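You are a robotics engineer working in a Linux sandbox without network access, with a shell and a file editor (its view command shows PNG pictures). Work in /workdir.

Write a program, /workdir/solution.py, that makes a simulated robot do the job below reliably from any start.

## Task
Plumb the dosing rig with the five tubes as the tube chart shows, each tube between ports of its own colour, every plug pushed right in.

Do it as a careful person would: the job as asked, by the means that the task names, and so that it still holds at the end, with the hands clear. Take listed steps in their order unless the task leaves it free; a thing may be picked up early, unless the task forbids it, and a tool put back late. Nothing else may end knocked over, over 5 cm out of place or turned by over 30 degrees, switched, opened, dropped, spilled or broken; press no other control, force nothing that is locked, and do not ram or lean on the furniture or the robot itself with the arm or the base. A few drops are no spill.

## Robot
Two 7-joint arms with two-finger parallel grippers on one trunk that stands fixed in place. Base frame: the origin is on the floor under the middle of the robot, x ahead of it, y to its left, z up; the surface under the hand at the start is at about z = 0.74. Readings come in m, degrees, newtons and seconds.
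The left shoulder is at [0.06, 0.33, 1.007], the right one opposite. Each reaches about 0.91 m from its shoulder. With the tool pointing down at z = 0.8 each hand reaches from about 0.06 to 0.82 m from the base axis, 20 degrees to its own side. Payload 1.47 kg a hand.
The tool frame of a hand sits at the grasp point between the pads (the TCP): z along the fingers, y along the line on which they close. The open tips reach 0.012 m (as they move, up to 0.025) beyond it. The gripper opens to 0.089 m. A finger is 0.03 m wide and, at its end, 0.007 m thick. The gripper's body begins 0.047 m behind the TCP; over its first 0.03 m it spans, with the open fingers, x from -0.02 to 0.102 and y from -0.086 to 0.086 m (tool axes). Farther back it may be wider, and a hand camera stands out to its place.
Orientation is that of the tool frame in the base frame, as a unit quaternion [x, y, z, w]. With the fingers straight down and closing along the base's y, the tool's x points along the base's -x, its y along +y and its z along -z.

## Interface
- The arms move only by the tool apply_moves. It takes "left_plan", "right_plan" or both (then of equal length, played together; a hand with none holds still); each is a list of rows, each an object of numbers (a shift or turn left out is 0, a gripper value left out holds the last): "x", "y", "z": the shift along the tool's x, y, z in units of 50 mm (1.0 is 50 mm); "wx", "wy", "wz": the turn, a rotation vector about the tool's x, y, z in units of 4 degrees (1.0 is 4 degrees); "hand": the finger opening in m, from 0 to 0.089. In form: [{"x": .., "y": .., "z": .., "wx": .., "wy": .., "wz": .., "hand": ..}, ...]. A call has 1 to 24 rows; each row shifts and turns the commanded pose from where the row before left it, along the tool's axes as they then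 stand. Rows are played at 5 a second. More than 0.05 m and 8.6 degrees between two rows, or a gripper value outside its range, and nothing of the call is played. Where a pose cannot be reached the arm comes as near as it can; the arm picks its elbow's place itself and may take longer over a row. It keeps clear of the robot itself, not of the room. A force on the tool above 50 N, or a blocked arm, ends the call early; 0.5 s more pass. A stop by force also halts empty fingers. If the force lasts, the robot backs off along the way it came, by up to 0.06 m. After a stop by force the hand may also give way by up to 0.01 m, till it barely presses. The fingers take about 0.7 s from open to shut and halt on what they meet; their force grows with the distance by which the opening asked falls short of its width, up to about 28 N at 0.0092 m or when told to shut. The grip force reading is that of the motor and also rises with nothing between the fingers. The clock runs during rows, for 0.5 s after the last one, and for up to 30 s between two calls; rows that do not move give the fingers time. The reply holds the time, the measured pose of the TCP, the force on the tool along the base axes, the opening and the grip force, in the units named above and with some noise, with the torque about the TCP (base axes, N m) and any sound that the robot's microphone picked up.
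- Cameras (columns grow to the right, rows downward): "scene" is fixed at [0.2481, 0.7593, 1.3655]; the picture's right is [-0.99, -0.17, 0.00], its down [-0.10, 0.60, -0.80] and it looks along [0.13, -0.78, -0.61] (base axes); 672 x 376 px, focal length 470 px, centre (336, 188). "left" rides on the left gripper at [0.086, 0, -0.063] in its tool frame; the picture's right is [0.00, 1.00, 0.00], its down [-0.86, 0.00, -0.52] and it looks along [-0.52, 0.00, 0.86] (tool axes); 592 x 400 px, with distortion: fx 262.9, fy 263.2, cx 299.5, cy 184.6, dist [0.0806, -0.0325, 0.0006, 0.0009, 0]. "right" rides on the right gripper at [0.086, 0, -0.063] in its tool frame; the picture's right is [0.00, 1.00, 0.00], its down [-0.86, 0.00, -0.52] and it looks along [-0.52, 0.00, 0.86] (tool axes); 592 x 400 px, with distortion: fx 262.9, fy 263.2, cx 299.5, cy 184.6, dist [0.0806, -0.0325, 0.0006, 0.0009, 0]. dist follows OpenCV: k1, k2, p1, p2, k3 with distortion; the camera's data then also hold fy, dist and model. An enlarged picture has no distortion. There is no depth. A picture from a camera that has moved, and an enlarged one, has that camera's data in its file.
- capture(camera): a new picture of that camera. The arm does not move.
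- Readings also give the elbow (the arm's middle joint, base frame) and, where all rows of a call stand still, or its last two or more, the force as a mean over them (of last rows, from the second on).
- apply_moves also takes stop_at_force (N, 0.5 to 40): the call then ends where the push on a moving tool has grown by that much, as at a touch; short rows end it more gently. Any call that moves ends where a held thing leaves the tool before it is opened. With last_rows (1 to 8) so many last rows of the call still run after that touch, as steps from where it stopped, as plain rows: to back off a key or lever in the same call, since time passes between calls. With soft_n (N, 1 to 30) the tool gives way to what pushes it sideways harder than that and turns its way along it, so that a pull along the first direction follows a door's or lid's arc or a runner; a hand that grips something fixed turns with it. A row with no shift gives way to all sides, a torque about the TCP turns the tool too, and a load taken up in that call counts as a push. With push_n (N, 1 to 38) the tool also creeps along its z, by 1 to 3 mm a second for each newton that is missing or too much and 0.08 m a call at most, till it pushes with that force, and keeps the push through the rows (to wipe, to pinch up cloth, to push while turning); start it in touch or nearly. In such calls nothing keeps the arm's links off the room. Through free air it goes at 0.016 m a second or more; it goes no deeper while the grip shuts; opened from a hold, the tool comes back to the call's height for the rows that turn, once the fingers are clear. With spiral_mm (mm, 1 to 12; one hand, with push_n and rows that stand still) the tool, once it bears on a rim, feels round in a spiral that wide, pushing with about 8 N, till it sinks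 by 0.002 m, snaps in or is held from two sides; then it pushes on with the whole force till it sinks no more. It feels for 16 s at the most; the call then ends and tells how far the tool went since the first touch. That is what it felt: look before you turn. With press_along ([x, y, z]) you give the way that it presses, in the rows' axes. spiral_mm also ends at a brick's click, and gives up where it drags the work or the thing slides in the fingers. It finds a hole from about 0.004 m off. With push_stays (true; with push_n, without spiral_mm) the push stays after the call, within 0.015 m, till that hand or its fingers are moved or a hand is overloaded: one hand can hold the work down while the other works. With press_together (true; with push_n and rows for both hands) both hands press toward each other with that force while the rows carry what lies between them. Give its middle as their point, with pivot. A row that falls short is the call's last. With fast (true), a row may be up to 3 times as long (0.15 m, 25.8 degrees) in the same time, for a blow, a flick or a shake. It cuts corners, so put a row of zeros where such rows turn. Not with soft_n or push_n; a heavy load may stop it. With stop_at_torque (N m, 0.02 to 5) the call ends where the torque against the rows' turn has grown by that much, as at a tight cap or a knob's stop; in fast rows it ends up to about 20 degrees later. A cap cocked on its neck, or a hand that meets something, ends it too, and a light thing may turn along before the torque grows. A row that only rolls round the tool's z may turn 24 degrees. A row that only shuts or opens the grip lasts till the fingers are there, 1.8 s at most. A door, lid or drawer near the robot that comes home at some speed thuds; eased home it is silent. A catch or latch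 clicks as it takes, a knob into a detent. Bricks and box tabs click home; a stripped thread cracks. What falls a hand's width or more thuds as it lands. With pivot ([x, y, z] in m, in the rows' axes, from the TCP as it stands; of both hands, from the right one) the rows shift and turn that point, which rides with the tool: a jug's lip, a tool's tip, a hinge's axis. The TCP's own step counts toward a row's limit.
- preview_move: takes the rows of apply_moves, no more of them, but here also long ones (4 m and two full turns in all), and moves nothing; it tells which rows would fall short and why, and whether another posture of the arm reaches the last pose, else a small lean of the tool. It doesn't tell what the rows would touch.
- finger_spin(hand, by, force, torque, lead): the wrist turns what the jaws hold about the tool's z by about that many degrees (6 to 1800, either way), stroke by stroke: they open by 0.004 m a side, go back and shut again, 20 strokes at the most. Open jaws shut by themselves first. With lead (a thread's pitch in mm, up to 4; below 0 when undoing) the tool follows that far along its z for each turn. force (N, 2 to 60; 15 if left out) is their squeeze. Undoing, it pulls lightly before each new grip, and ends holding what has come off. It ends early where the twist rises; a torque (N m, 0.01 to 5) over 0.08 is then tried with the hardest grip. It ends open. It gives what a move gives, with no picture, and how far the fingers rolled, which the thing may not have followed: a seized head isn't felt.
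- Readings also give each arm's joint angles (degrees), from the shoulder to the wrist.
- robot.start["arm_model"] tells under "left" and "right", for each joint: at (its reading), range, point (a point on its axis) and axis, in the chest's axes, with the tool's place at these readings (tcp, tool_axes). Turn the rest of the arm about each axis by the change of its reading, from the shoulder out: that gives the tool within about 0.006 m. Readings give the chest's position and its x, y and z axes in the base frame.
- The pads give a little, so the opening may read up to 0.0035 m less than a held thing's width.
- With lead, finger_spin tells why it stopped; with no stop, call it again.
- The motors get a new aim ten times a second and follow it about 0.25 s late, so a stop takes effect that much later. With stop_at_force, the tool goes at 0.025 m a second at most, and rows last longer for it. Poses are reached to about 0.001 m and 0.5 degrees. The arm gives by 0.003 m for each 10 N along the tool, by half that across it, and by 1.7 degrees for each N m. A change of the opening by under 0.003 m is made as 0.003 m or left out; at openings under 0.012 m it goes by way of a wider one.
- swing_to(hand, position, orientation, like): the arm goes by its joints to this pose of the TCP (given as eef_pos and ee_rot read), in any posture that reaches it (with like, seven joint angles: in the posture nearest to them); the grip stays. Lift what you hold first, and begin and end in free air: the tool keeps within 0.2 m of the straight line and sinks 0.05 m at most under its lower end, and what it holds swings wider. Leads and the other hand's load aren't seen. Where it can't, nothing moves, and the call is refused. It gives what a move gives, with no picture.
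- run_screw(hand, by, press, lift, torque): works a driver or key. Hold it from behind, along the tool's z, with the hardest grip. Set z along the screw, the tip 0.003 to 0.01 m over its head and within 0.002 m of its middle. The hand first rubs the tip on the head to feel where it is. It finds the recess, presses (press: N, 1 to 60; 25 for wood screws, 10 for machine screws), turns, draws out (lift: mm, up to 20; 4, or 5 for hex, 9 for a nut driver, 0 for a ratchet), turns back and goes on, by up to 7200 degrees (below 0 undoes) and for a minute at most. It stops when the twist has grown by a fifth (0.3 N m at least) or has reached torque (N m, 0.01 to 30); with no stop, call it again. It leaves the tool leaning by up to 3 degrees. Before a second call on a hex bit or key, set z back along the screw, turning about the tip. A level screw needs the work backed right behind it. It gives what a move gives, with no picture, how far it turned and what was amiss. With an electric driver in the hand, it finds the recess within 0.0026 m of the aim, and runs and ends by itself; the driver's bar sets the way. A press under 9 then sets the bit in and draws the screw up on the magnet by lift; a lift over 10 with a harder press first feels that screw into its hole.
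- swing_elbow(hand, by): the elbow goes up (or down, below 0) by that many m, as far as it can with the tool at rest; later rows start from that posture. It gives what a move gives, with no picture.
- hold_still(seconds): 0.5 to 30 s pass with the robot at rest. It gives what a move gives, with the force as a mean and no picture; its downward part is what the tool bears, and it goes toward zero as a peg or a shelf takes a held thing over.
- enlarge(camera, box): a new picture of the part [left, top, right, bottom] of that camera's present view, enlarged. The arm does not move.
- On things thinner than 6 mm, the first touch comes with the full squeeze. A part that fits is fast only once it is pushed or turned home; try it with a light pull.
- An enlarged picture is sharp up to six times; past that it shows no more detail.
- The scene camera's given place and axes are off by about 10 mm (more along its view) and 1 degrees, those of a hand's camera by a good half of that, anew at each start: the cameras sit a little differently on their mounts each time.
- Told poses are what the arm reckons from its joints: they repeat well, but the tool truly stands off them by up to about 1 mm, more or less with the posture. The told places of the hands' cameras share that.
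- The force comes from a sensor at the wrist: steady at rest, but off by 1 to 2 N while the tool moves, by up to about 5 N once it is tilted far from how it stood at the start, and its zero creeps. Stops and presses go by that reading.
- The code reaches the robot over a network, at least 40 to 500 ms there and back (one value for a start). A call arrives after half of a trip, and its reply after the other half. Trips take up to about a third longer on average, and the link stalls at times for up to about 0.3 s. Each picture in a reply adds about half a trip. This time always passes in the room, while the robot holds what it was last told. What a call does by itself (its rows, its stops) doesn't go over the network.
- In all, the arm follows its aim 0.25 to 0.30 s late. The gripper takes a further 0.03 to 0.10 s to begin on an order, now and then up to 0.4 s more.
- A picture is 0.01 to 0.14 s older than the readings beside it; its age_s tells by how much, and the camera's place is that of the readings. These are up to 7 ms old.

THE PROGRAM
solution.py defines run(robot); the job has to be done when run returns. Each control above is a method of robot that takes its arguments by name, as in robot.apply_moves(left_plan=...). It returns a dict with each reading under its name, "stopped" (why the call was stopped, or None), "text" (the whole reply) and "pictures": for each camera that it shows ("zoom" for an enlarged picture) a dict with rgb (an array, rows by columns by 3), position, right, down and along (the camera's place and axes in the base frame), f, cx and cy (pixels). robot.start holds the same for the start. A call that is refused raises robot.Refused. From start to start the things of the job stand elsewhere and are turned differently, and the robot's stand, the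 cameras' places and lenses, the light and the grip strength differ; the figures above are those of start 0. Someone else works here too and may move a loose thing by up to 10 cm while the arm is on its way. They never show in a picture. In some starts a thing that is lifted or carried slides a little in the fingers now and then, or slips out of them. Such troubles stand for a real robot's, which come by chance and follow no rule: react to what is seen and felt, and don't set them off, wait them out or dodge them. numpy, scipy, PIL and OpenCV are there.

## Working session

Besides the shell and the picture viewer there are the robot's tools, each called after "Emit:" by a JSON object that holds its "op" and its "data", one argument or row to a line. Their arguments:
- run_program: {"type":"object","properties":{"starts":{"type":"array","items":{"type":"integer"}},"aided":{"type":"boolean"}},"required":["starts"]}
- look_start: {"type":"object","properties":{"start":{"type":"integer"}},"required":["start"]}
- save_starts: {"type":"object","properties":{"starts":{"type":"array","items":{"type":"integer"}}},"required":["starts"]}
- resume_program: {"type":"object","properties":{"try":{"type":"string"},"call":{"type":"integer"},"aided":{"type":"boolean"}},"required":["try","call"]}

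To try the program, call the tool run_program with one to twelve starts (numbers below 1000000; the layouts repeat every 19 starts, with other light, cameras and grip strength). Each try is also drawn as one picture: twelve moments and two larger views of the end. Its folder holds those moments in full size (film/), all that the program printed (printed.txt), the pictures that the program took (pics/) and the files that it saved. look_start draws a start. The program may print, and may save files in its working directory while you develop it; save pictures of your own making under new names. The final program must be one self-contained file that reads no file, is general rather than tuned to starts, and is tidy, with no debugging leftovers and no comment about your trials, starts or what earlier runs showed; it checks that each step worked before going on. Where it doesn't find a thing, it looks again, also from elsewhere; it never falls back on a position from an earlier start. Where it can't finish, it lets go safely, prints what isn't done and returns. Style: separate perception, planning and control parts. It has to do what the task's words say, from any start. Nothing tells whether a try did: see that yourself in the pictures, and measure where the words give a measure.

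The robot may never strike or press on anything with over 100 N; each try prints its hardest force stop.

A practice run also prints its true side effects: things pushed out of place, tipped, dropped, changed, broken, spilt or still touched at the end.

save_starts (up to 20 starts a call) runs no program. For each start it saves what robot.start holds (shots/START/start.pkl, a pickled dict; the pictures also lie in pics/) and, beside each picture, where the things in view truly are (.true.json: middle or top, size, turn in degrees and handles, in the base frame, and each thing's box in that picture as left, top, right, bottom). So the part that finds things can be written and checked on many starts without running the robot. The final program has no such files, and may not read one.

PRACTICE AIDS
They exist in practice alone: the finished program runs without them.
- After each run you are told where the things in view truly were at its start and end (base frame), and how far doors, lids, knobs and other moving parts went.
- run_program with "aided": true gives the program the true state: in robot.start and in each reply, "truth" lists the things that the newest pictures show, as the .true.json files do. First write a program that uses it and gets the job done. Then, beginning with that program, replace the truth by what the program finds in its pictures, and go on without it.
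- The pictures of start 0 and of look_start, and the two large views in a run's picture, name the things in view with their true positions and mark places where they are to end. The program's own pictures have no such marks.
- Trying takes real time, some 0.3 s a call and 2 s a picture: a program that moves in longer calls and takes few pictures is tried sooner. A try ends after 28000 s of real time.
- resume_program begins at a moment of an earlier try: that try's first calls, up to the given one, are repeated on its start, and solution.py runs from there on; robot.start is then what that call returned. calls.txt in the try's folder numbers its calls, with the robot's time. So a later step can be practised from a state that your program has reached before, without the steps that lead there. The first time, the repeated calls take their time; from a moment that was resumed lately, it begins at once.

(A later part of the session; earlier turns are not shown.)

Emit:
{"op": "run_program", "data": {
  "starts": [1000,1001,1002,1003,1004,1005,1006,1007,1008,1009,1010,1011]
}}

```text
start 1000: the program ran to its end; ended at 1364 s after 697 calls; force stops 1, the hardest at 50 N; side effects: none; picture: runs/035_start1000/film.png
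truly, at the start (base frame, m): green tube middle [0.239, 0.269, 0.743]; green tube plug middle [0.251, 0.426, 0.747], turned 176.0 degrees; green tube plug middle [0.23, 0.112, 0.747], turned -3.0 degrees; blue tube middle [0.312, -0.059, 0.743]; blue tube plug middle [0.282, 0.095, 0.747], turned -163.0 degrees; blue tube plug middle [0.318, -0.215, 0.747], turned -2.0 degrees; green tube middle [0.343, 0.163, 0.743]; green tube plug middle [0.348, 0.32, 0.747], turned 177.0 degrees; green tube plug middle [0.335, 0.006, 0.747], turned -5.0 degrees; blue tube middle [0.357, 0.068, 0.743]; blue tube plug middle [0.36, 0.225, 0.747], turned 174.0 degrees; blue tube plug middle [0.354, -0.089, 0.747], turned 6.0 degrees; yellow tube middle [0.39, 0.205, 0.743]; yellow tube plug middle [0.383, 0.362, 0.747], turned 176.0 degrees; yellow tube plug middle [0.398, 0.048, 0.747], turned 7.0 degrees; tube chart middle [0.697, 0.011, 0.873], turned -97.0 degrees
truly, at the end (base frame, m): green tube middle [0.487, 0.081, 0.882]; green tube plug middle [0.477, 0.124, 0.806], turned 60.0 degrees; green tube plug middle [0.492, 0.025, 0.79], turned -142.0 degrees; blue tube middle [0.485, 0.224, 0.894]; blue tube plug middle [0.48, 0.28, 0.816], turned 24.0 degrees; blue tube plug middle [0.478, 0.166, 0.806], turned -136.0 degrees; green tube middle [0.486, 0.287, 0.89]; green tube plug middle [0.48, 0.355, 0.816], turned 27.0 degrees; green tube plug middle [0.478, 0.208, 0.806], turned -126.0 degrees; blue tube middle [0.496, 0.04, 0.881]; blue tube plug middle [0.478, 0.082, 0.806], turned 92.0 degrees; blue tube plug middle [0.492, -0.015, 0.79], turned -143.0 degrees; yellow tube middle [0.499, -0.098, 0.892]; yellow tube plug middle [0.492, -0.055, 0.79], turned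 -12.0 degrees; yellow tube plug middle [0.484, -0.145, 0.83], turned 82.0 degrees; hold-down frame middle [0.263, 0.59, 0.744], turned -89.0 degrees
setback: the green plug is not where it was seen
a push was cut short: stopped in row 3 (left hand): the force on the tool passed its limit at 50 N (the readings are from after the stop); the commanded pose is now the measured one
all ten plugs are home

start 1001: the program ran to its end; ended at 1223 s after 581 calls; force stops 0; side effects: none; picture: runs/035_start1001/film.png
truly, at the start (base frame, m): green tube middle [0.318, 0.019, 0.743]; green tube plug middle [0.313, 0.176, 0.747], turned -179.0 degrees; green tube plug middle [0.324, -0.138, 0.747], turned 3.0 degrees; blue tube middle [0.379, 0.036, 0.743]; blue tube plug middle [0.359, 0.192, 0.747], turned -177.0 degrees; blue tube plug middle [0.399, -0.119, 0.747], turned 14.0 degrees; green tube middle [0.428, 0.143, 0.743]; green tube plug middle [0.45, 0.298, 0.747], turned 172.0 degrees; green tube plug middle [0.408, -0.013, 0.747], turned -7.0 degrees; blue tube middle [0.513, 0.069, 0.743]; blue tube plug middle [0.52, 0.225, 0.747], turned 173.0 degrees; blue tube plug middle [0.505, -0.088, 0.747], turned 7.0 degrees; yellow tube middle [0.507, 0.167, 0.745]; yellow tube plug middle [0.492, 0.323, 0.747], turned -177.0 degrees; yellow tube plug middle [0.533, 0.012, 0.748], turned -4.0 degrees; purple carpet specimen middle [0.46, 0.525, 0.745], turned -92.0 degrees
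truly, at the end (base frame, m): green tube middle [0.583, 0.237, 0.89]; green tube plug middle [0.58, 0.305, 0.816], turned 44.0 degrees; green tube plug middle [0.578, 0.158, 0.806], turned -148.0 degrees; blue tube middle [0.59, -0.014, 0.882]; blue tube plug middle [0.578, 0.032, 0.806], turned 84.0 degrees; blue tube plug middle [0.592, -0.065, 0.79], turned -150.0 degrees; green tube middle [0.59, 0.018, 0.882]; green tube plug middle [0.578, 0.074, 0.806], turned -33.0 degrees; green tube plug middle [0.592, -0.025, 0.79], turned 150.0 degrees; blue tube middle [0.581, 0.175, 0.894]; blue tube plug middle [0.579, 0.23, 0.816], turned 69.0 degrees; blue tube plug middle [0.578, 0.116, 0.806], turned -164.0 degrees; yellow tube middle [0.597, -0.143, 0.893]; yellow tube plug middle [0.592, -0.105, 0.79], turned -20.0 degrees; yellow tube plug middle [0.584, -0.195, 0.83], turned 134.0 degrees; hold-down frame middle [0.363, 0.54, 0.744], turned -89.0 degrees
all ten plugs are home

start 1002: the program ran to its end; ended at 1134 s after 591 calls; force stops 0; side effects: none; picture: runs/035_start1002/film.png
truly, at the start (base frame, m): green tube middle [0.282, 0.049, 0.743]; green tube plug middle [0.297, 0.205, 0.747], turned 174.0 degrees; green tube plug middle [0.27, -0.108, 0.747], turned -4.0 degrees; blue tube middle [0.272, -0.07, 0.75]; blue tube plug middle [0.33, 0.072, 0.747], turned -35.0 degrees; blue tube plug middle [0.265, -0.224, 0.747], turned -170.0 degrees; green tube middle [0.377, 0.099, 0.743]; green tube plug middle [0.397, 0.255, 0.747], turned 172.0 degrees; green tube plug middle [0.359, -0.057, 0.747], turned -6.0 degrees; blue tube middle [0.282, 0.004, 0.747]; blue tube plug middle [0.336, 0.15, 0.748], turned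 -21.0 degrees; blue tube plug middle [0.202, -0.12, 0.717], turned -142.0 degrees; yellow tube middle [0.446, 0.084, 0.743]; yellow tube plug middle [0.44, 0.241, 0.747], turned 175.0 degrees; yellow tube plug middle [0.453, -0.073, 0.747], turned 6.0 degrees; tube chart middle [0.748, 0.034, 0.873], turned -101.0 degrees
truly, at the end (base frame, m): green tube middle [0.539, -0.083, 0.882]; green tube plug middle [0.528, -0.026, 0.806], turned -17.0 degrees; green tube plug middle [0.542, -0.125, 0.79], turned 117.0 degrees; blue tube middle [0.538, -0.115, 0.882]; blue tube plug middle [0.528, -0.068, 0.806], turned 101.0 degrees; blue tube plug middle [0.542, -0.165, 0.79], turned 180.0 degrees; green tube middle [0.528, 0.136, 0.89]; green tube plug middle [0.53, 0.205, 0.816], turned 64.0 degrees; green tube plug middle [0.528, 0.058, 0.806], turned -162.0 degrees; blue tube middle [0.533, 0.065, 0.894]; blue tube plug middle [0.53, 0.13, 0.816], turned -56.0 degrees; blue tube plug middle [0.528, 0.016, 0.806], turned -136.0 degrees; yellow tube middle [0.541, -0.231, 0.891]; yellow tube plug middle [0.534, -0.295, 0.83], turned 47.0 degrees; yellow tube plug middle [0.542, -0.205, 0.79], turned 163.0 degrees; pressure bar middle [0.33, -0.695, 0.754], turned -88.0 degrees
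all ten plugs are home

start 1003: the program ran to its end; ended at 1118 s after 584 calls; force stops 0; side effects: none; picture: runs/035_start1003/film.png
truly, at the start (base frame, m): green tube middle [0.306, 0.008, 0.743]; green tube plug middle [0.34, 0.162, 0.747], turned 165.0 degrees; green tube plug middle [0.277, -0.146, 0.747], turned -11.0 degrees; blue tube middle [0.432, -0.003, 0.743]; blue tube plug middle [0.421, 0.153, 0.747], turned 177.0 degrees; blue tube plug middle [0.443, -0.16, 0.747], turned 8.0 degrees; green tube middle [0.389, 0.099, 0.743]; green tube plug middle [0.405, 0.255, 0.747], turned 173.0 degrees; green tube plug middle [0.374, -0.057, 0.747], turned -4.0 degrees; blue tube middle [0.352, -0.075, 0.743]; blue tube plug middle [0.357, 0.082, 0.747], turned 175.0 degrees; blue tube plug middle [0.364, -0.231, 0.747], turned 7.0 degrees; yellow tube middle [0.447, 0.083, 0.745]; yellow tube plug middle [0.461, 0.239, 0.747], turned -5.0 degrees; yellow tube plug middle [0.42, -0.072, 0.748], turned -177.0 degrees; purple carpet specimen middle [0.41, 0.475, 0.745], turned -92.0 degrees
truly, at the end (base frame, m): green tube middle [0.539, -0.034, 0.882]; green tube plug middle [0.528, 0.024, 0.806], turned -47.0 degrees; green tube plug middle [0.542, -0.075, 0.79], turned 130.0 degrees; blue tube middle [0.533, 0.125, 0.894]; blue tube plug middle [0.53, 0.18, 0.816], turned 58.0 degrees; blue tube plug middle [0.528, 0.066, 0.806], turned -166.0 degrees; green tube middle [0.534, 0.183, 0.891]; green tube plug middle [0.53, 0.255, 0.816], turned -13.0 degrees; green tube plug middle [0.528, 0.108, 0.806], turned -140.0 degrees; blue tube middle [0.54, -0.065, 0.883]; blue tube plug middle [0.528, -0.018, 0.806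], turned 55.0 degrees; blue tube plug middle [0.542, -0.115, 0.79], turned -152.0 degrees; yellow tube middle [0.542, -0.181, 0.89]; yellow tube plug middle [0.542, -0.155, 0.79], turned 71.0 degrees; yellow tube plug middle [0.534, -0.245, 0.83], turned 180.0 degrees; pressure bar middle [0.33, -0.645, 0.754], turned -88.0 degrees
all ten plugs are home

start 1004: the program ran to its end; ended at 1347 s after 598 calls; force stops 0; side effects: none; picture: runs/035_start1004/film.png
truly, at the start (base frame, m): green tube middle [0.299, 0.042, 0.743]; green tube plug middle [0.298, 0.199, 0.747], turned 180.0 degrees; green tube plug middle [0.301, -0.115, 0.747], turned 1.0 degrees; blue tube middle [0.382, -0.043, 0.743]; blue tube plug middle [0.394, 0.113, 0.747], turned 170.0 degrees; blue tube plug middle [0.373, -0.2, 0.747], turned 43.0 degrees; green tube middle [0.446, -0.056, 0.743]; green tube plug middle [0.472, 0.099, 0.747], turned 164.0 degrees; green tube plug middle [0.428, -0.211, 0.747], turned 0.0 degrees; blue tube middle [0.39, -0.128, 0.743]; blue tube plug middle [0.398, 0.029, 0.747], turned 178.0 degrees; blue tube plug middle [0.381, -0.284, 0.747], turned -3.0 degrees; yellow tube middle [0.455, 0.016, 0.745]; yellow tube plug middle [0.453, 0.172, 0.747], turned 175.0 degrees; yellow tube plug middle [0.497, -0.133, 0.747], turned 24.0 degrees; red carpet specimen middle [0.405, -0.53, 0.757], turned -88.0 degrees
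truly, at the end (base frame, m): green tube middle [0.536, 0.137, 0.89]; green tube plug middle [0.53, 0.205, 0.816], turned 26.0 degrees; green tube plug middle [0.528, 0.058, 0.806], turned -132.0 degrees; blue tube middle [0.541, -0.128, 0.881]; blue tube plug middle [0.528, -0.068, 0.806], turned -36.0 degrees; blue tube plug middle [0.542, -0.165, 0.79], turned 120.0 degrees; green tube middle [0.532, -0.072, 0.882]; green tube plug middle [0.527, -0.026, 0.806], turned 80.0 degrees; green tube plug middle [0.542, -0.125, 0.79], turned -163.0 degrees; blue tube middle [0.536, 0.075, 0.894]; blue tube plug middle [0.529, 0.13, 0.816], turned 58.0 degrees; blue tube plug middle [0.528, 0.016, 0.806], turned -144.0 degrees; yellow tube middle [0.538, -0.229, 0.89]; yellow tube plug middle [0.542, -0.204, 0.79], turned 19.0 degrees; yellow tube plug middle [0.534, -0.295, 0.83], turned -134.0 degrees; pressure bar middle [0.33, -0.695, 0.754], turned -88.0 degrees
setback: the plug slipped out of the fingers
all ten plugs are home

start 1005: the program ran to its end; ended at 1102 s after 558 calls; force stops 0; side effects: none; picture: runs/035_start1005/film.png
truly, at the start (base frame, m): green tube middle [0.262, 0.039, 0.743]; green tube plug middle [0.278, 0.195, 0.747], turned 174.0 degrees; green tube plug middle [0.248, -0.117, 0.747], turned -5.0 degrees; blue tube middle [0.281, -0.09, 0.743]; blue tube plug middle [0.291, 0.066, 0.747], turned 172.0 degrees; blue tube plug middle [0.272, -0.247, 0.747], turned 2.0 degrees; green tube middle [0.333, 0.118, 0.743]; green tube plug middle [0.367, 0.271, 0.747], turned 167.0 degrees; green tube plug middle [0.301, -0.036, 0.747], turned -11.0 degrees; blue tube middle [0.367, -0.042, 0.744];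 blue tube plug middle [0.393, 0.112, 0.747], turned -17.0 degrees; blue tube plug middle [0.366, -0.198, 0.747], turned -175.0 degrees; yellow tube middle [0.402, 0.112, 0.743]; yellow tube plug middle [0.432, 0.266, 0.747], turned 169.0 degrees; yellow tube plug middle [0.374, -0.042, 0.747], turned -10.0 degrees; tube chart middle [0.697, -0.178, 0.873], turned -95.0 degrees
truly, at the end (base frame, m): green tube middle [0.483, 0.135, 0.89]; green tube plug middle [0.48, 0.205, 0.816], turned 10.0 degrees; green tube plug middle [0.478, 0.058, 0.806], turned -146.0 degrees; blue tube middle [0.489, -0.127, 0.882]; blue tube plug middle [0.478, -0.068, 0.806], turned -31.0 degrees; blue tube plug middle [0.492, -0.165, 0.79], turned 170.0 degrees; green tube middle [0.49, -0.083, 0.882]; green tube plug middle [0.478, -0.026, 0.806], turned -3.0 degrees; green tube plug middle [0.492, -0.125, 0.79], turned 112.0 degrees; blue tube middle [0.487, 0.073, 0.894]; blue tube plug middle [0.48, 0.13, 0.816], turned 47.0 degrees; blue tube plug middle [0.478, 0.016, 0.806], turned -168.0 degrees; yellow tube middle [0.487, -0.229, 0.89]; yellow tube plug middle [0.492, -0.205, 0.79], turned 4.0 degrees; yellow tube plug middle [0.484, -0.295, 0.83], turned -119.0 degrees; rubbing finger middle [0.35, 0.67, 0.778], turned -90.0 degrees
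all ten plugs are home

start 1006: the program ran to its end; ended at 1631 s after 744 calls; force stops 0; side effects: none; picture: runs/035_start1006/film.png
truly, at the start (base frame, m): green tube middle [0.387, -0.066, 0.746]; green tube plug middle [0.325, 0.079, 0.747], turned 19.0 degrees; green tube plug middle [0.451, -0.21, 0.748], turned -154.0 degrees; blue tube middle [0.337, -0.209, 0.743]; blue tube plug middle [0.333, -0.052, 0.747], turned 175.0 degrees; blue tube plug middle [0.341, -0.366, 0.747], turned 11.0 degrees; green tube middle [0.384, -0.022, 0.743]; green tube plug middle [0.395, 0.134, 0.747], turned -178.0 degrees; green tube plug middle [0.35, -0.175, 0.747], turned -17.0 degrees; blue tube middle [0.442, -0.177, 0.744]; blue tube plug middle [0.38, -0.035, 0.752], turned -155.0 degrees; blue tube plug middle [0.463, -0.33, 0.747], turned -2.0 degrees; yellow tube middle [0.472, 0.058, 0.743]; yellow tube plug middle [0.471, 0.215, 0.747], turned 170.0 degrees; yellow tube plug middle [0.474, -0.099, 0.747], turned 4.0 degrees; tube chart middle [0.754, 0.024, 0.873], turned -73.0 degrees
truly, at the end (base frame, m): green tube middle [0.532, 0.129, 0.891]; green tube plug middle [0.53, 0.205, 0.816], turned -49.0 degrees; green tube plug middle [0.528, 0.058, 0.806], turned -170.0 degrees; blue tube middle [0.518, 0.071, 0.894]; blue tube plug middle [0.53, 0.13, 0.816], turned -73.0 degrees; blue tube plug middle [0.528, 0.016, 0.806], turned -78.0 degrees; green tube middle [0.539, -0.069, 0.882]; green tube plug middle [0.528, -0.026, 0.806], turned 39.0 degrees; green tube plug middle [0.542, -0.125, 0.79], turned -154.0 degrees; blue tube middle [0.537, -0.128, 0.881]; blue tube plug middle [0.528, -0.068, 0.806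], turned -28.0 degrees; blue tube plug middle [0.542, -0.165, 0.79], turned 143.0 degrees; yellow tube middle [0.544, -0.23, 0.89]; yellow tube plug middle [0.542, -0.204, 0.79], turned 6.0 degrees; yellow tube plug middle [0.534, -0.295, 0.83], turned -156.0 degrees; pressure bar middle [0.33, -0.695, 0.754], turned -88.0 degrees
setback: the fingers did not get down beside the blue plug
all ten plugs are home

start 1007: the program ran to its end; ended at 1186 s after 544 calls; force stops 0; side effects: none; picture: runs/035_start1007/film.png
truly, at the start (base frame, m): green tube middle [0.272, 0.068, 0.744]; green tube plug middle [0.291, 0.224, 0.747], turned -7.0 degrees; green tube plug middle [0.25, -0.087, 0.748], turned -175.0 degrees; blue tube middle [0.26, -0.07, 0.743]; blue tube plug middle [0.254, 0.087, 0.747], turned 173.0 degrees; blue tube plug middle [0.268, -0.227, 0.747], turned 22.0 degrees; green tube middle [0.332, 0.103, 0.743]; green tube plug middle [0.334, 0.26, 0.747], turned 178.0 degrees; green tube plug middle [0.331, -0.054, 0.747], turned 1.0 degrees; blue tube middle [0.339, -0.037, 0.743]; blue tube plug middle [0.346, 0.12, 0.747], turned 173.0 degrees; blue tube plug middle [0.333, -0.194, 0.747], turned 4.0 degrees; yellow tube middle [0.391, 0.171, 0.743]; yellow tube plug middle [0.382, 0.328, 0.747], turned 177.0 degrees; yellow tube plug middle [0.401, 0.014, 0.747], turned 8.0 degrees; tube chart middle [0.722, 0.041, 0.873], turned -103.0 degrees
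truly, at the end (base frame, m): green tube middle [0.486, 0.014, 0.882]; green tube plug middle [0.478, 0.074, 0.806], turned -17.0 degrees; green tube plug middle [0.492, -0.025, 0.79], turned 73.0 degrees; blue tube middle [0.481, -0.028, 0.881]; blue tube plug middle [0.478, 0.032, 0.806], turned -4.0 degrees; blue tube plug middle [0.492, -0.065, 0.79], turned 92.0 degrees; green tube middle [0.482, 0.227, 0.891]; green tube plug middle [0.48, 0.305, 0.816], turned -53.0 degrees; green tube plug middle [0.478, 0.158, 0.806], turned 171.0 degrees; blue tube middle [0.485, 0.163, 0.893]; blue tube plug middle [0.478, 0.116, 0.806], turned 0.0 degrees; blue tube plug middle [0.48, 0.23, 0.816], turned 129.0 degrees; yellow tube middle [0.486, -0.125, 0.887]; yellow tube plug middle [0.484, -0.195, 0.83], turned 51.0 degrees; yellow tube plug middle [0.492, -0.105, 0.79], turned -93.0 degrees; pressure bar middle [0.28, -0.595, 0.754], turned -88.0 degrees
all ten plugs are home

start 1008: the program ran to its end; ended at 1105 s after 571 calls; force stops 0; side effects: none; picture: runs/035_start1008/film.png
truly, at the start (base frame, m): green tube middle [0.297, -0.027, 0.743]; green tube plug middle [0.314, 0.13, 0.748], turned 168.0 degrees; green tube plug middle [0.28, -0.183, 0.748], turned -2.0 degrees; blue tube middle [0.391, -0.12, 0.745]; blue tube plug middle [0.316, 0.017, 0.747], turned 26.0 degrees; blue tube plug middle [0.459, -0.261, 0.748], turned -156.0 degrees; green tube middle [0.366, 0.033, 0.745]; green tube plug middle [0.39, 0.188, 0.747], turned -9.0 degrees; green tube plug middle [0.334, -0.121, 0.748], turned -175.0 degrees; blue tube middle [0.379, -0.194, 0.743]; blue tube plug middle [0.424, -0.044, 0.747], turned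 160.0 degrees; blue tube plug middle [0.35, -0.349, 0.747], turned -8.0 degrees; yellow tube middle [0.361, -0.081, 0.749]; yellow tube plug middle [0.423, 0.063, 0.747], turned 157.0 degrees; yellow tube plug middle [0.315, -0.231, 0.747], turned -17.0 degrees; tube chart middle [0.736, 0.0, 0.873], turned -101.0 degrees
truly, at the end (base frame, m): green tube middle [0.535, 0.088, 0.889]; green tube plug middle [0.529, 0.155, 0.816], turned 81.0 degrees; green tube plug middle [0.528, 0.008, 0.806], turned -141.0 degrees; blue tube middle [0.533, 0.025, 0.894]; blue tube plug middle [0.53, 0.08, 0.816], turned 78.0 degrees; blue tube plug middle [0.528, -0.034, 0.806], turned 178.0 degrees; green tube middle [0.54, -0.132, 0.883]; green tube plug middle [0.528, -0.076, 0.806], turned -32.0 degrees; green tube plug middle [0.542, -0.175, 0.79], turned 145.0 degrees; blue tube middle [0.54, -0.164, 0.882]; blue tube plug middle [0.528, -0.117, 0.806], turned 84.0 degrees; blue tube plug middle [0.542, -0.215, 0.79], turned -165.0 degrees; yellow tube middle [0.54, -0.279, 0.89]; yellow tube plug middle [0.542, -0.255, 0.79], turned 6.0 degrees; yellow tube plug middle [0.534, -0.345, 0.83], turned -155.0 degrees; pressure bar middle [0.33, -0.745, 0.754], turned -88.0 degrees
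setback: the right hand cannot line up with the green plug
all ten plugs are home

start 1009: the program ran to its end; ended at 1065 s after 549 calls; force stops 0; side effects: none; picture: runs/035_start1009/film.png
truly, at the start (base frame, m): green tube middle [0.281, 0.056, 0.743]; green tube plug middle [0.218, 0.199, 0.747], turned -151.0 degrees; green tube plug middle [0.326, -0.094, 0.747], turned 13.0 degrees; blue tube middle [0.275, -0.098, 0.743]; blue tube plug middle [0.265, 0.059, 0.747], turned 178.0 degrees; blue tube plug middle [0.285, -0.255, 0.747], turned 11.0 degrees; green tube middle [0.257, 0.105, 0.745]; green tube plug middle [0.339, 0.238, 0.747], turned -38.0 degrees; green tube plug middle [0.196, -0.039, 0.747], turned 164.0 degrees; blue tube middle [0.363, 0.034, 0.743]; blue tube plug middle [0.345, 0.19, 0.747], turned -179.0 degrees; blue tube plug middle [0.382, -0.122, 0.747], turned 17.0 degrees; yellow tube middle [0.402, 0.139, 0.743]; yellow tube plug middle [0.421, 0.295, 0.747], turned 153.0 degrees; yellow tube plug middle [0.389, -0.017, 0.747], turned 5.0 degrees; tube chart middle [0.69, 0.148, 0.873], turned -80.0 degrees
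truly, at the end (base frame, m): green tube middle [0.481, 0.227, 0.891]; green tube plug middle [0.48, 0.305, 0.816], turned -51.0 degrees; green tube plug middle [0.478, 0.158, 0.806], turned -168.0 degrees; blue tube middle [0.495, -0.014, 0.882]; blue tube plug middle [0.478, 0.032, 0.806], turned 24.0 degrees; blue tube plug middle [0.492, -0.065, 0.79], turned -143.0 degrees; green tube middle [0.485, 0.027, 0.882]; green tube plug middle [0.477, 0.074, 0.806], turned 103.0 degrees; green tube plug middle [0.492, -0.025, 0.79], turned -178.0 degrees; blue tube middle [0.485, 0.173, 0.895]; blue tube plug middle [0.48, 0.23, 0.816], turned 7.0 degrees; blue tube plug middle [0.478, 0.116, 0.806], turned -127.0 degrees; yellow tube middle [0.493, -0.132, 0.891]; yellow tube plug middle [0.492, -0.105, 0.79], turned -45.0 degrees; yellow tube plug middle [0.484, -0.195, 0.83], turned -130.0 degrees; pressure bar middle [0.28, -0.595, 0.754], turned -88.0 degrees
all ten plugs are home

start 1010: the program ran to its end; ended at 1216 s after 575 calls; force stops 0; side effects: none; picture: runs/035_start1010/film.png
truly, at the start (base frame, m): green tube middle [0.387, 0.109, 0.743]; green tube plug middle [0.379, 0.266, 0.747], turned -177.0 degrees; green tube plug middle [0.397, -0.048, 0.747], turned 4.0 degrees; blue tube middle [0.415, -0.008, 0.743]; blue tube plug middle [0.433, 0.148, 0.747], turned 169.0 degrees; blue tube plug middle [0.398, -0.164, 0.747], turned 0.0 degrees; green tube middle [0.469, 0.178, 0.743]; green tube plug middle [0.49, 0.334, 0.747], turned 172.0 degrees; green tube plug middle [0.451, 0.022, 0.747], turned -6.0 degrees; blue tube middle [0.522, -0.156, 0.743]; blue tube plug middle [0.516, 0.0, 0.747], turned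 179.0 degrees; blue tube plug middle [0.528, -0.313, 0.747], turned 8.0 degrees; yellow tube middle [0.551, 0.155, 0.743]; yellow tube plug middle [0.552, 0.312, 0.747], turned 173.0 degrees; yellow tube plug middle [0.549, -0.002, 0.747], turned 4.0 degrees; purple carpet specimen middle [0.51, 0.475, 0.745], turned -92.0 degrees
truly, at the end (base frame, m): green tube middle [0.641, -0.019, 0.882]; green tube plug middle [0.627, 0.024, 0.806], turned 65.0 degrees; green tube plug middle [0.642, -0.075, 0.79], turned -149.0 degrees; blue tube middle [0.635, 0.126, 0.894]; blue tube plug middle [0.63, 0.18, 0.816], turned 39.0 degrees; blue tube plug middle [0.628, 0.066, 0.806], turned -141.0 degrees; green tube middle [0.631, 0.177, 0.89]; green tube plug middle [0.63, 0.255, 0.816], turned -17.0 degrees; green tube plug middle [0.628, 0.108, 0.806], turned 109.0 degrees; blue tube middle [0.641, -0.064, 0.882]; blue tube plug middle [0.628, -0.018, 0.806], turned 72.0 degrees; blue tube plug middle [0.642, -0.115, 0.79], turned -140.0 degrees; yellow tube middle [0.644, -0.18, 0.89]; yellow tube plug middle [0.642, -0.155, 0.79], turned 19.0 degrees; yellow tube plug middle [0.634, -0.245, 0.83], turned -179.0 degrees
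all ten plugs are home

start 1011: the program ran to its end; ended at 1211 s after 561 calls; force stops 0; side effects: none; picture: runs/035_start1011/film.png
truly, at the start (base frame, m): green tube middle [0.238, 0.124, 0.743]; green tube plug middle [0.263, 0.279, 0.747], turned 170.0 degrees; green tube plug middle [0.215, -0.031, 0.747], turned -8.0 degrees; blue tube middle [0.266, 0.009, 0.743]; blue tube plug middle [0.259, 0.165, 0.747], turned 178.0 degrees; green tube middle [0.302, 0.214, 0.743]; green tube plug middle [0.309, 0.37, 0.747], turned 177.0 degrees; green tube plug middle [0.297, 0.057, 0.747], turned -1.0 degrees; blue tube middle [0.361, -0.02, 0.743]; blue tube plug middle [0.366, 0.137, 0.747], turned 175.0 degrees; blue tube plug middle [0.357, -0.177, 0.747], turned 3.0 degrees; yellow tube middle [0.427, 0.069, 0.743]; yellow tube plug middle [0.423, 0.226, 0.747], turned 175.0 degrees; yellow tube plug middle [0.432, -0.087, 0.747], turned 6.0 degrees; tube chart middle [0.722, 0.167, 0.873], turned -86.0 degrees; purple carpet specimen middle [0.36, 0.525, 0.745], turned -92.0 degrees
truly, at the end (base frame, m): green tube middle [0.484, 0.028, 0.882]; green tube plug middle [0.478, 0.074, 0.806], turned 66.0 degrees; green tube plug middle [0.492, -0.025, 0.79], turned -146.0 degrees; blue tube middle [0.488, 0.175, 0.894]; blue tube plug middle [0.48, 0.23, 0.816], turned 28.0 degrees; blue tube plug middle [0.478, 0.116, 0.806], turned -150.0 degrees; green tube middle [0.481, 0.228, 0.891]; green tube plug middle [0.48, 0.305, 0.816], turned -56.0 degrees; green tube plug middle [0.478, 0.158, 0.806], turned -174.0 degrees; blue tube middle [0.493, -0.027, 0.881]; blue tube plug middle [0.478, 0.032, 0.806], turned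 -30.0 degrees; blue tube plug middle [0.492, -0.065, 0.79], turned 137.0 degrees; yellow tube middle [0.482, -0.13, 0.89]; yellow tube plug middle [0.492, -0.105, 0.79], turned 92.0 degrees; yellow tube plug middle [0.484, -0.195, 0.83], turned -171.0 degrees; pressure bar middle [0.28, -0.595, 0.754], turned -88.0 degrees
all ten plugs are home
```

View /workdir/runs/035_start1000/film.png

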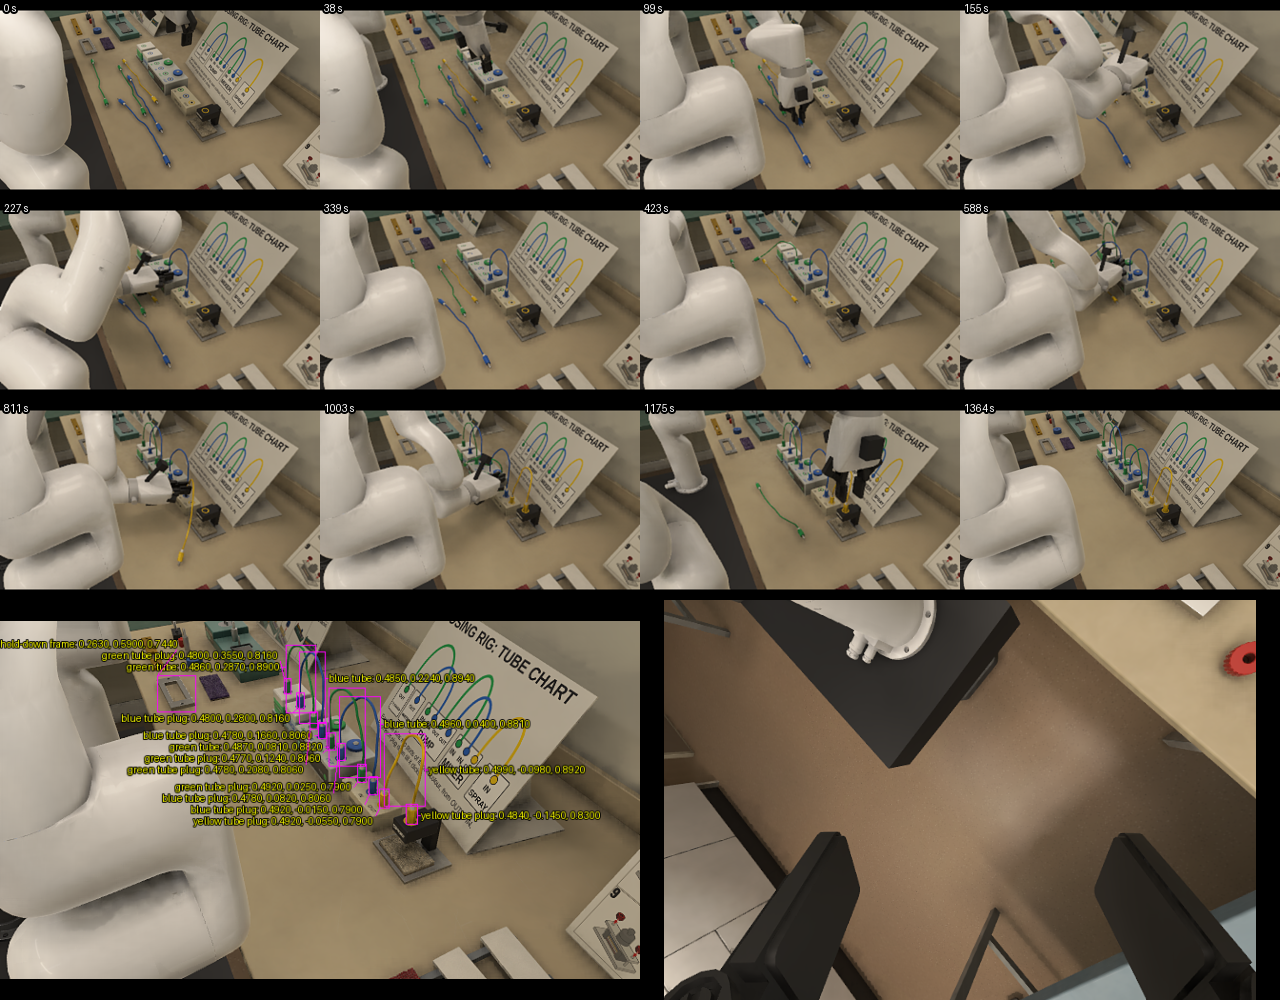

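```bash
cd /workdir && ls runs/035_start1000 runs/035_start1000/film; cat runs/035_start1000/printed.txt; grep -n -i "limit\|stopped" runs/035_start1000/calls.txt | head; head -5 runs/035_start1000/calls.txt | cut -c1-300
```

```text
runs/035_start1000:
calls.txt
film
film.png
pics
printed.txt
solution.py

runs/035_start1000/film:
00_0s.png
01_38s.png
02_99s.png
03_155s.png
04_227s.png
05_339s.png
06_423s.png
07_588s.png
08_811s.png
09_1003s.png
10_1175s.png
11_1364s.png
setback: the green plug is not where it was seen
a push was cut short: stopped in row 3 (left hand): the force on the tool passed its limit at 50 N (the readings are from after the stop); the commanded pose is now the measured one
all ten plugs are home
1 3.8 s swing_to
2 5.8 s swing_to
3 5.9 s capture
4 8.7 s swing_to
5 8.8 s capture
```

```bash
cd /workdir && grep -n "a push was cut short" -B40 -A30 solution.py | sed -n 1,140p; awk '{print $4,$5,$6,$7}' runs/035_start1000/calls.txt | sort | uniq -c
```

```text
1869-    for q in thin_out(hands.room, hand, way):
1870-        before = hands.force(hand)
1871-        try:
1872-            hands.swing(hand, q)
1873-        finally:
1874-            if not holds_plug(hands, hand, width):
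1875-                raise Setback("the plug slipped out of the fingers")
1876-        if np.linalg.norm(hands.force(hand) - before) > 12.0:
1877-            raise Setback("the tube is caught")
1878-
1879-
1880-def aim(hands, hand, hold, port, front):
1881-    """Bring a held plug just above a port by sight. Returns the hold and the tool pose for home."""
1882-    place = hands.room.rig.port(port)
1883-    for height in (0.013, 0.006):
1884-        view, hold = measure_hold(hands, hand, hold)
1885-        ring = measure_ring(view, port, place, 0.004)
1886-        place = place if ring is None else ring
1887-        home = plan_seat(hands.room, hand, hold, place, front, hands.joints(hand))
1888-        if home is None:
1889-            raise Setback(f"the {hold.colour} plug has turned too far in the fingers")
1890-        hands.slide(hand, home[0] + (HOME_DEPTH + height) * UP, home[1], step=0.01)
1891-    return hold, home
1892-
1893-
1894-def free_load(hands, hand):
1895-    """What the wrist reads while the hand touches nothing."""
1896-    hands.call("hold_still", seconds=0.5)
1897-    return hands.load(hand)
1898-
1899-
1900-def push_home(hands, hand, port, tare):
1901-    """Push a plug that has entered its port until it has snapped in and bears firmly, or the force is spent.
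1902-
1903-    Side forces and bending would wedge the spigot in its bore, so the hand yields to both.
1904-    Returns by how much the arm has given under the push.
1905-    """
1906-    bore = hands.room.rig.port(port) - 0.003 * UP
1907-    level = np.array([1.0, 1.0, 0.0])
1908-    commanded, limit = hands.pose(hand)[0][2], HARDEST_PUSH
1909:    with tolerating("a push was cut short"):
1910-        for _ in range(16):
1911-            force, torque = hands.load(hand) - tare
1912-            if hands.heard("snap"):
1913-                limit = LAST_PUSH
1914-            if force[2] > limit:
1915-                break
1916-            bending = torque + np.cross(hands.pose(hand)[0] - bore, force)
1917-            step = 0.004 if force[2] < 4 else 0.002
1918-            hands.nudge(hand, 0.0003 * force * level - step * UP, np.clip(0.07 * bending * level, -0.02, 0.02), bore)
1919-            commanded -= step
1920-        return hands.pose(hand)[0][2] - commanded
1921-    return 0.0
1922-
1923-
1924-def insert(hands, hand, hold, port, front):
1925-    """Put a held plug's spigot into a port, feeling for the hole if it meets the rim.
1926-
1927-    Returns what the wrist read before the touch.
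1928-    """
1929-    for spiral in (5, 7, 9):
1930-        hold, (home, axes) = aim(hands, hand, hold, port, front)
1931-        tare = free_load(hands, hand)
1932-        hands.slide(hand, home + (HOME_DEPTH - 0.005) * UP, axes, step=0.002, stop_at_force=2.5)
1933-        down = hands.pose(hand)[1].T @ -UP
1934-        hands.call("apply_moves", **{hand + "_plan": [{}] * 3}, push_n=10, spiral_mm=spiral, press_along=down.tolist())
1935-        position = hands.pose(hand)[0]
1936-        if not holds_plug(hands, hand):
1937-            raise Setback("the plug slipped out of the fingers")
1938-        if position[2] - home[2] < HOME_DEPTH - 0.004:
1939-            return tare
    293 apply_moves   
     74 capture   
     68 enlarge   
     12 hold_still   
    245 swing_to   
```

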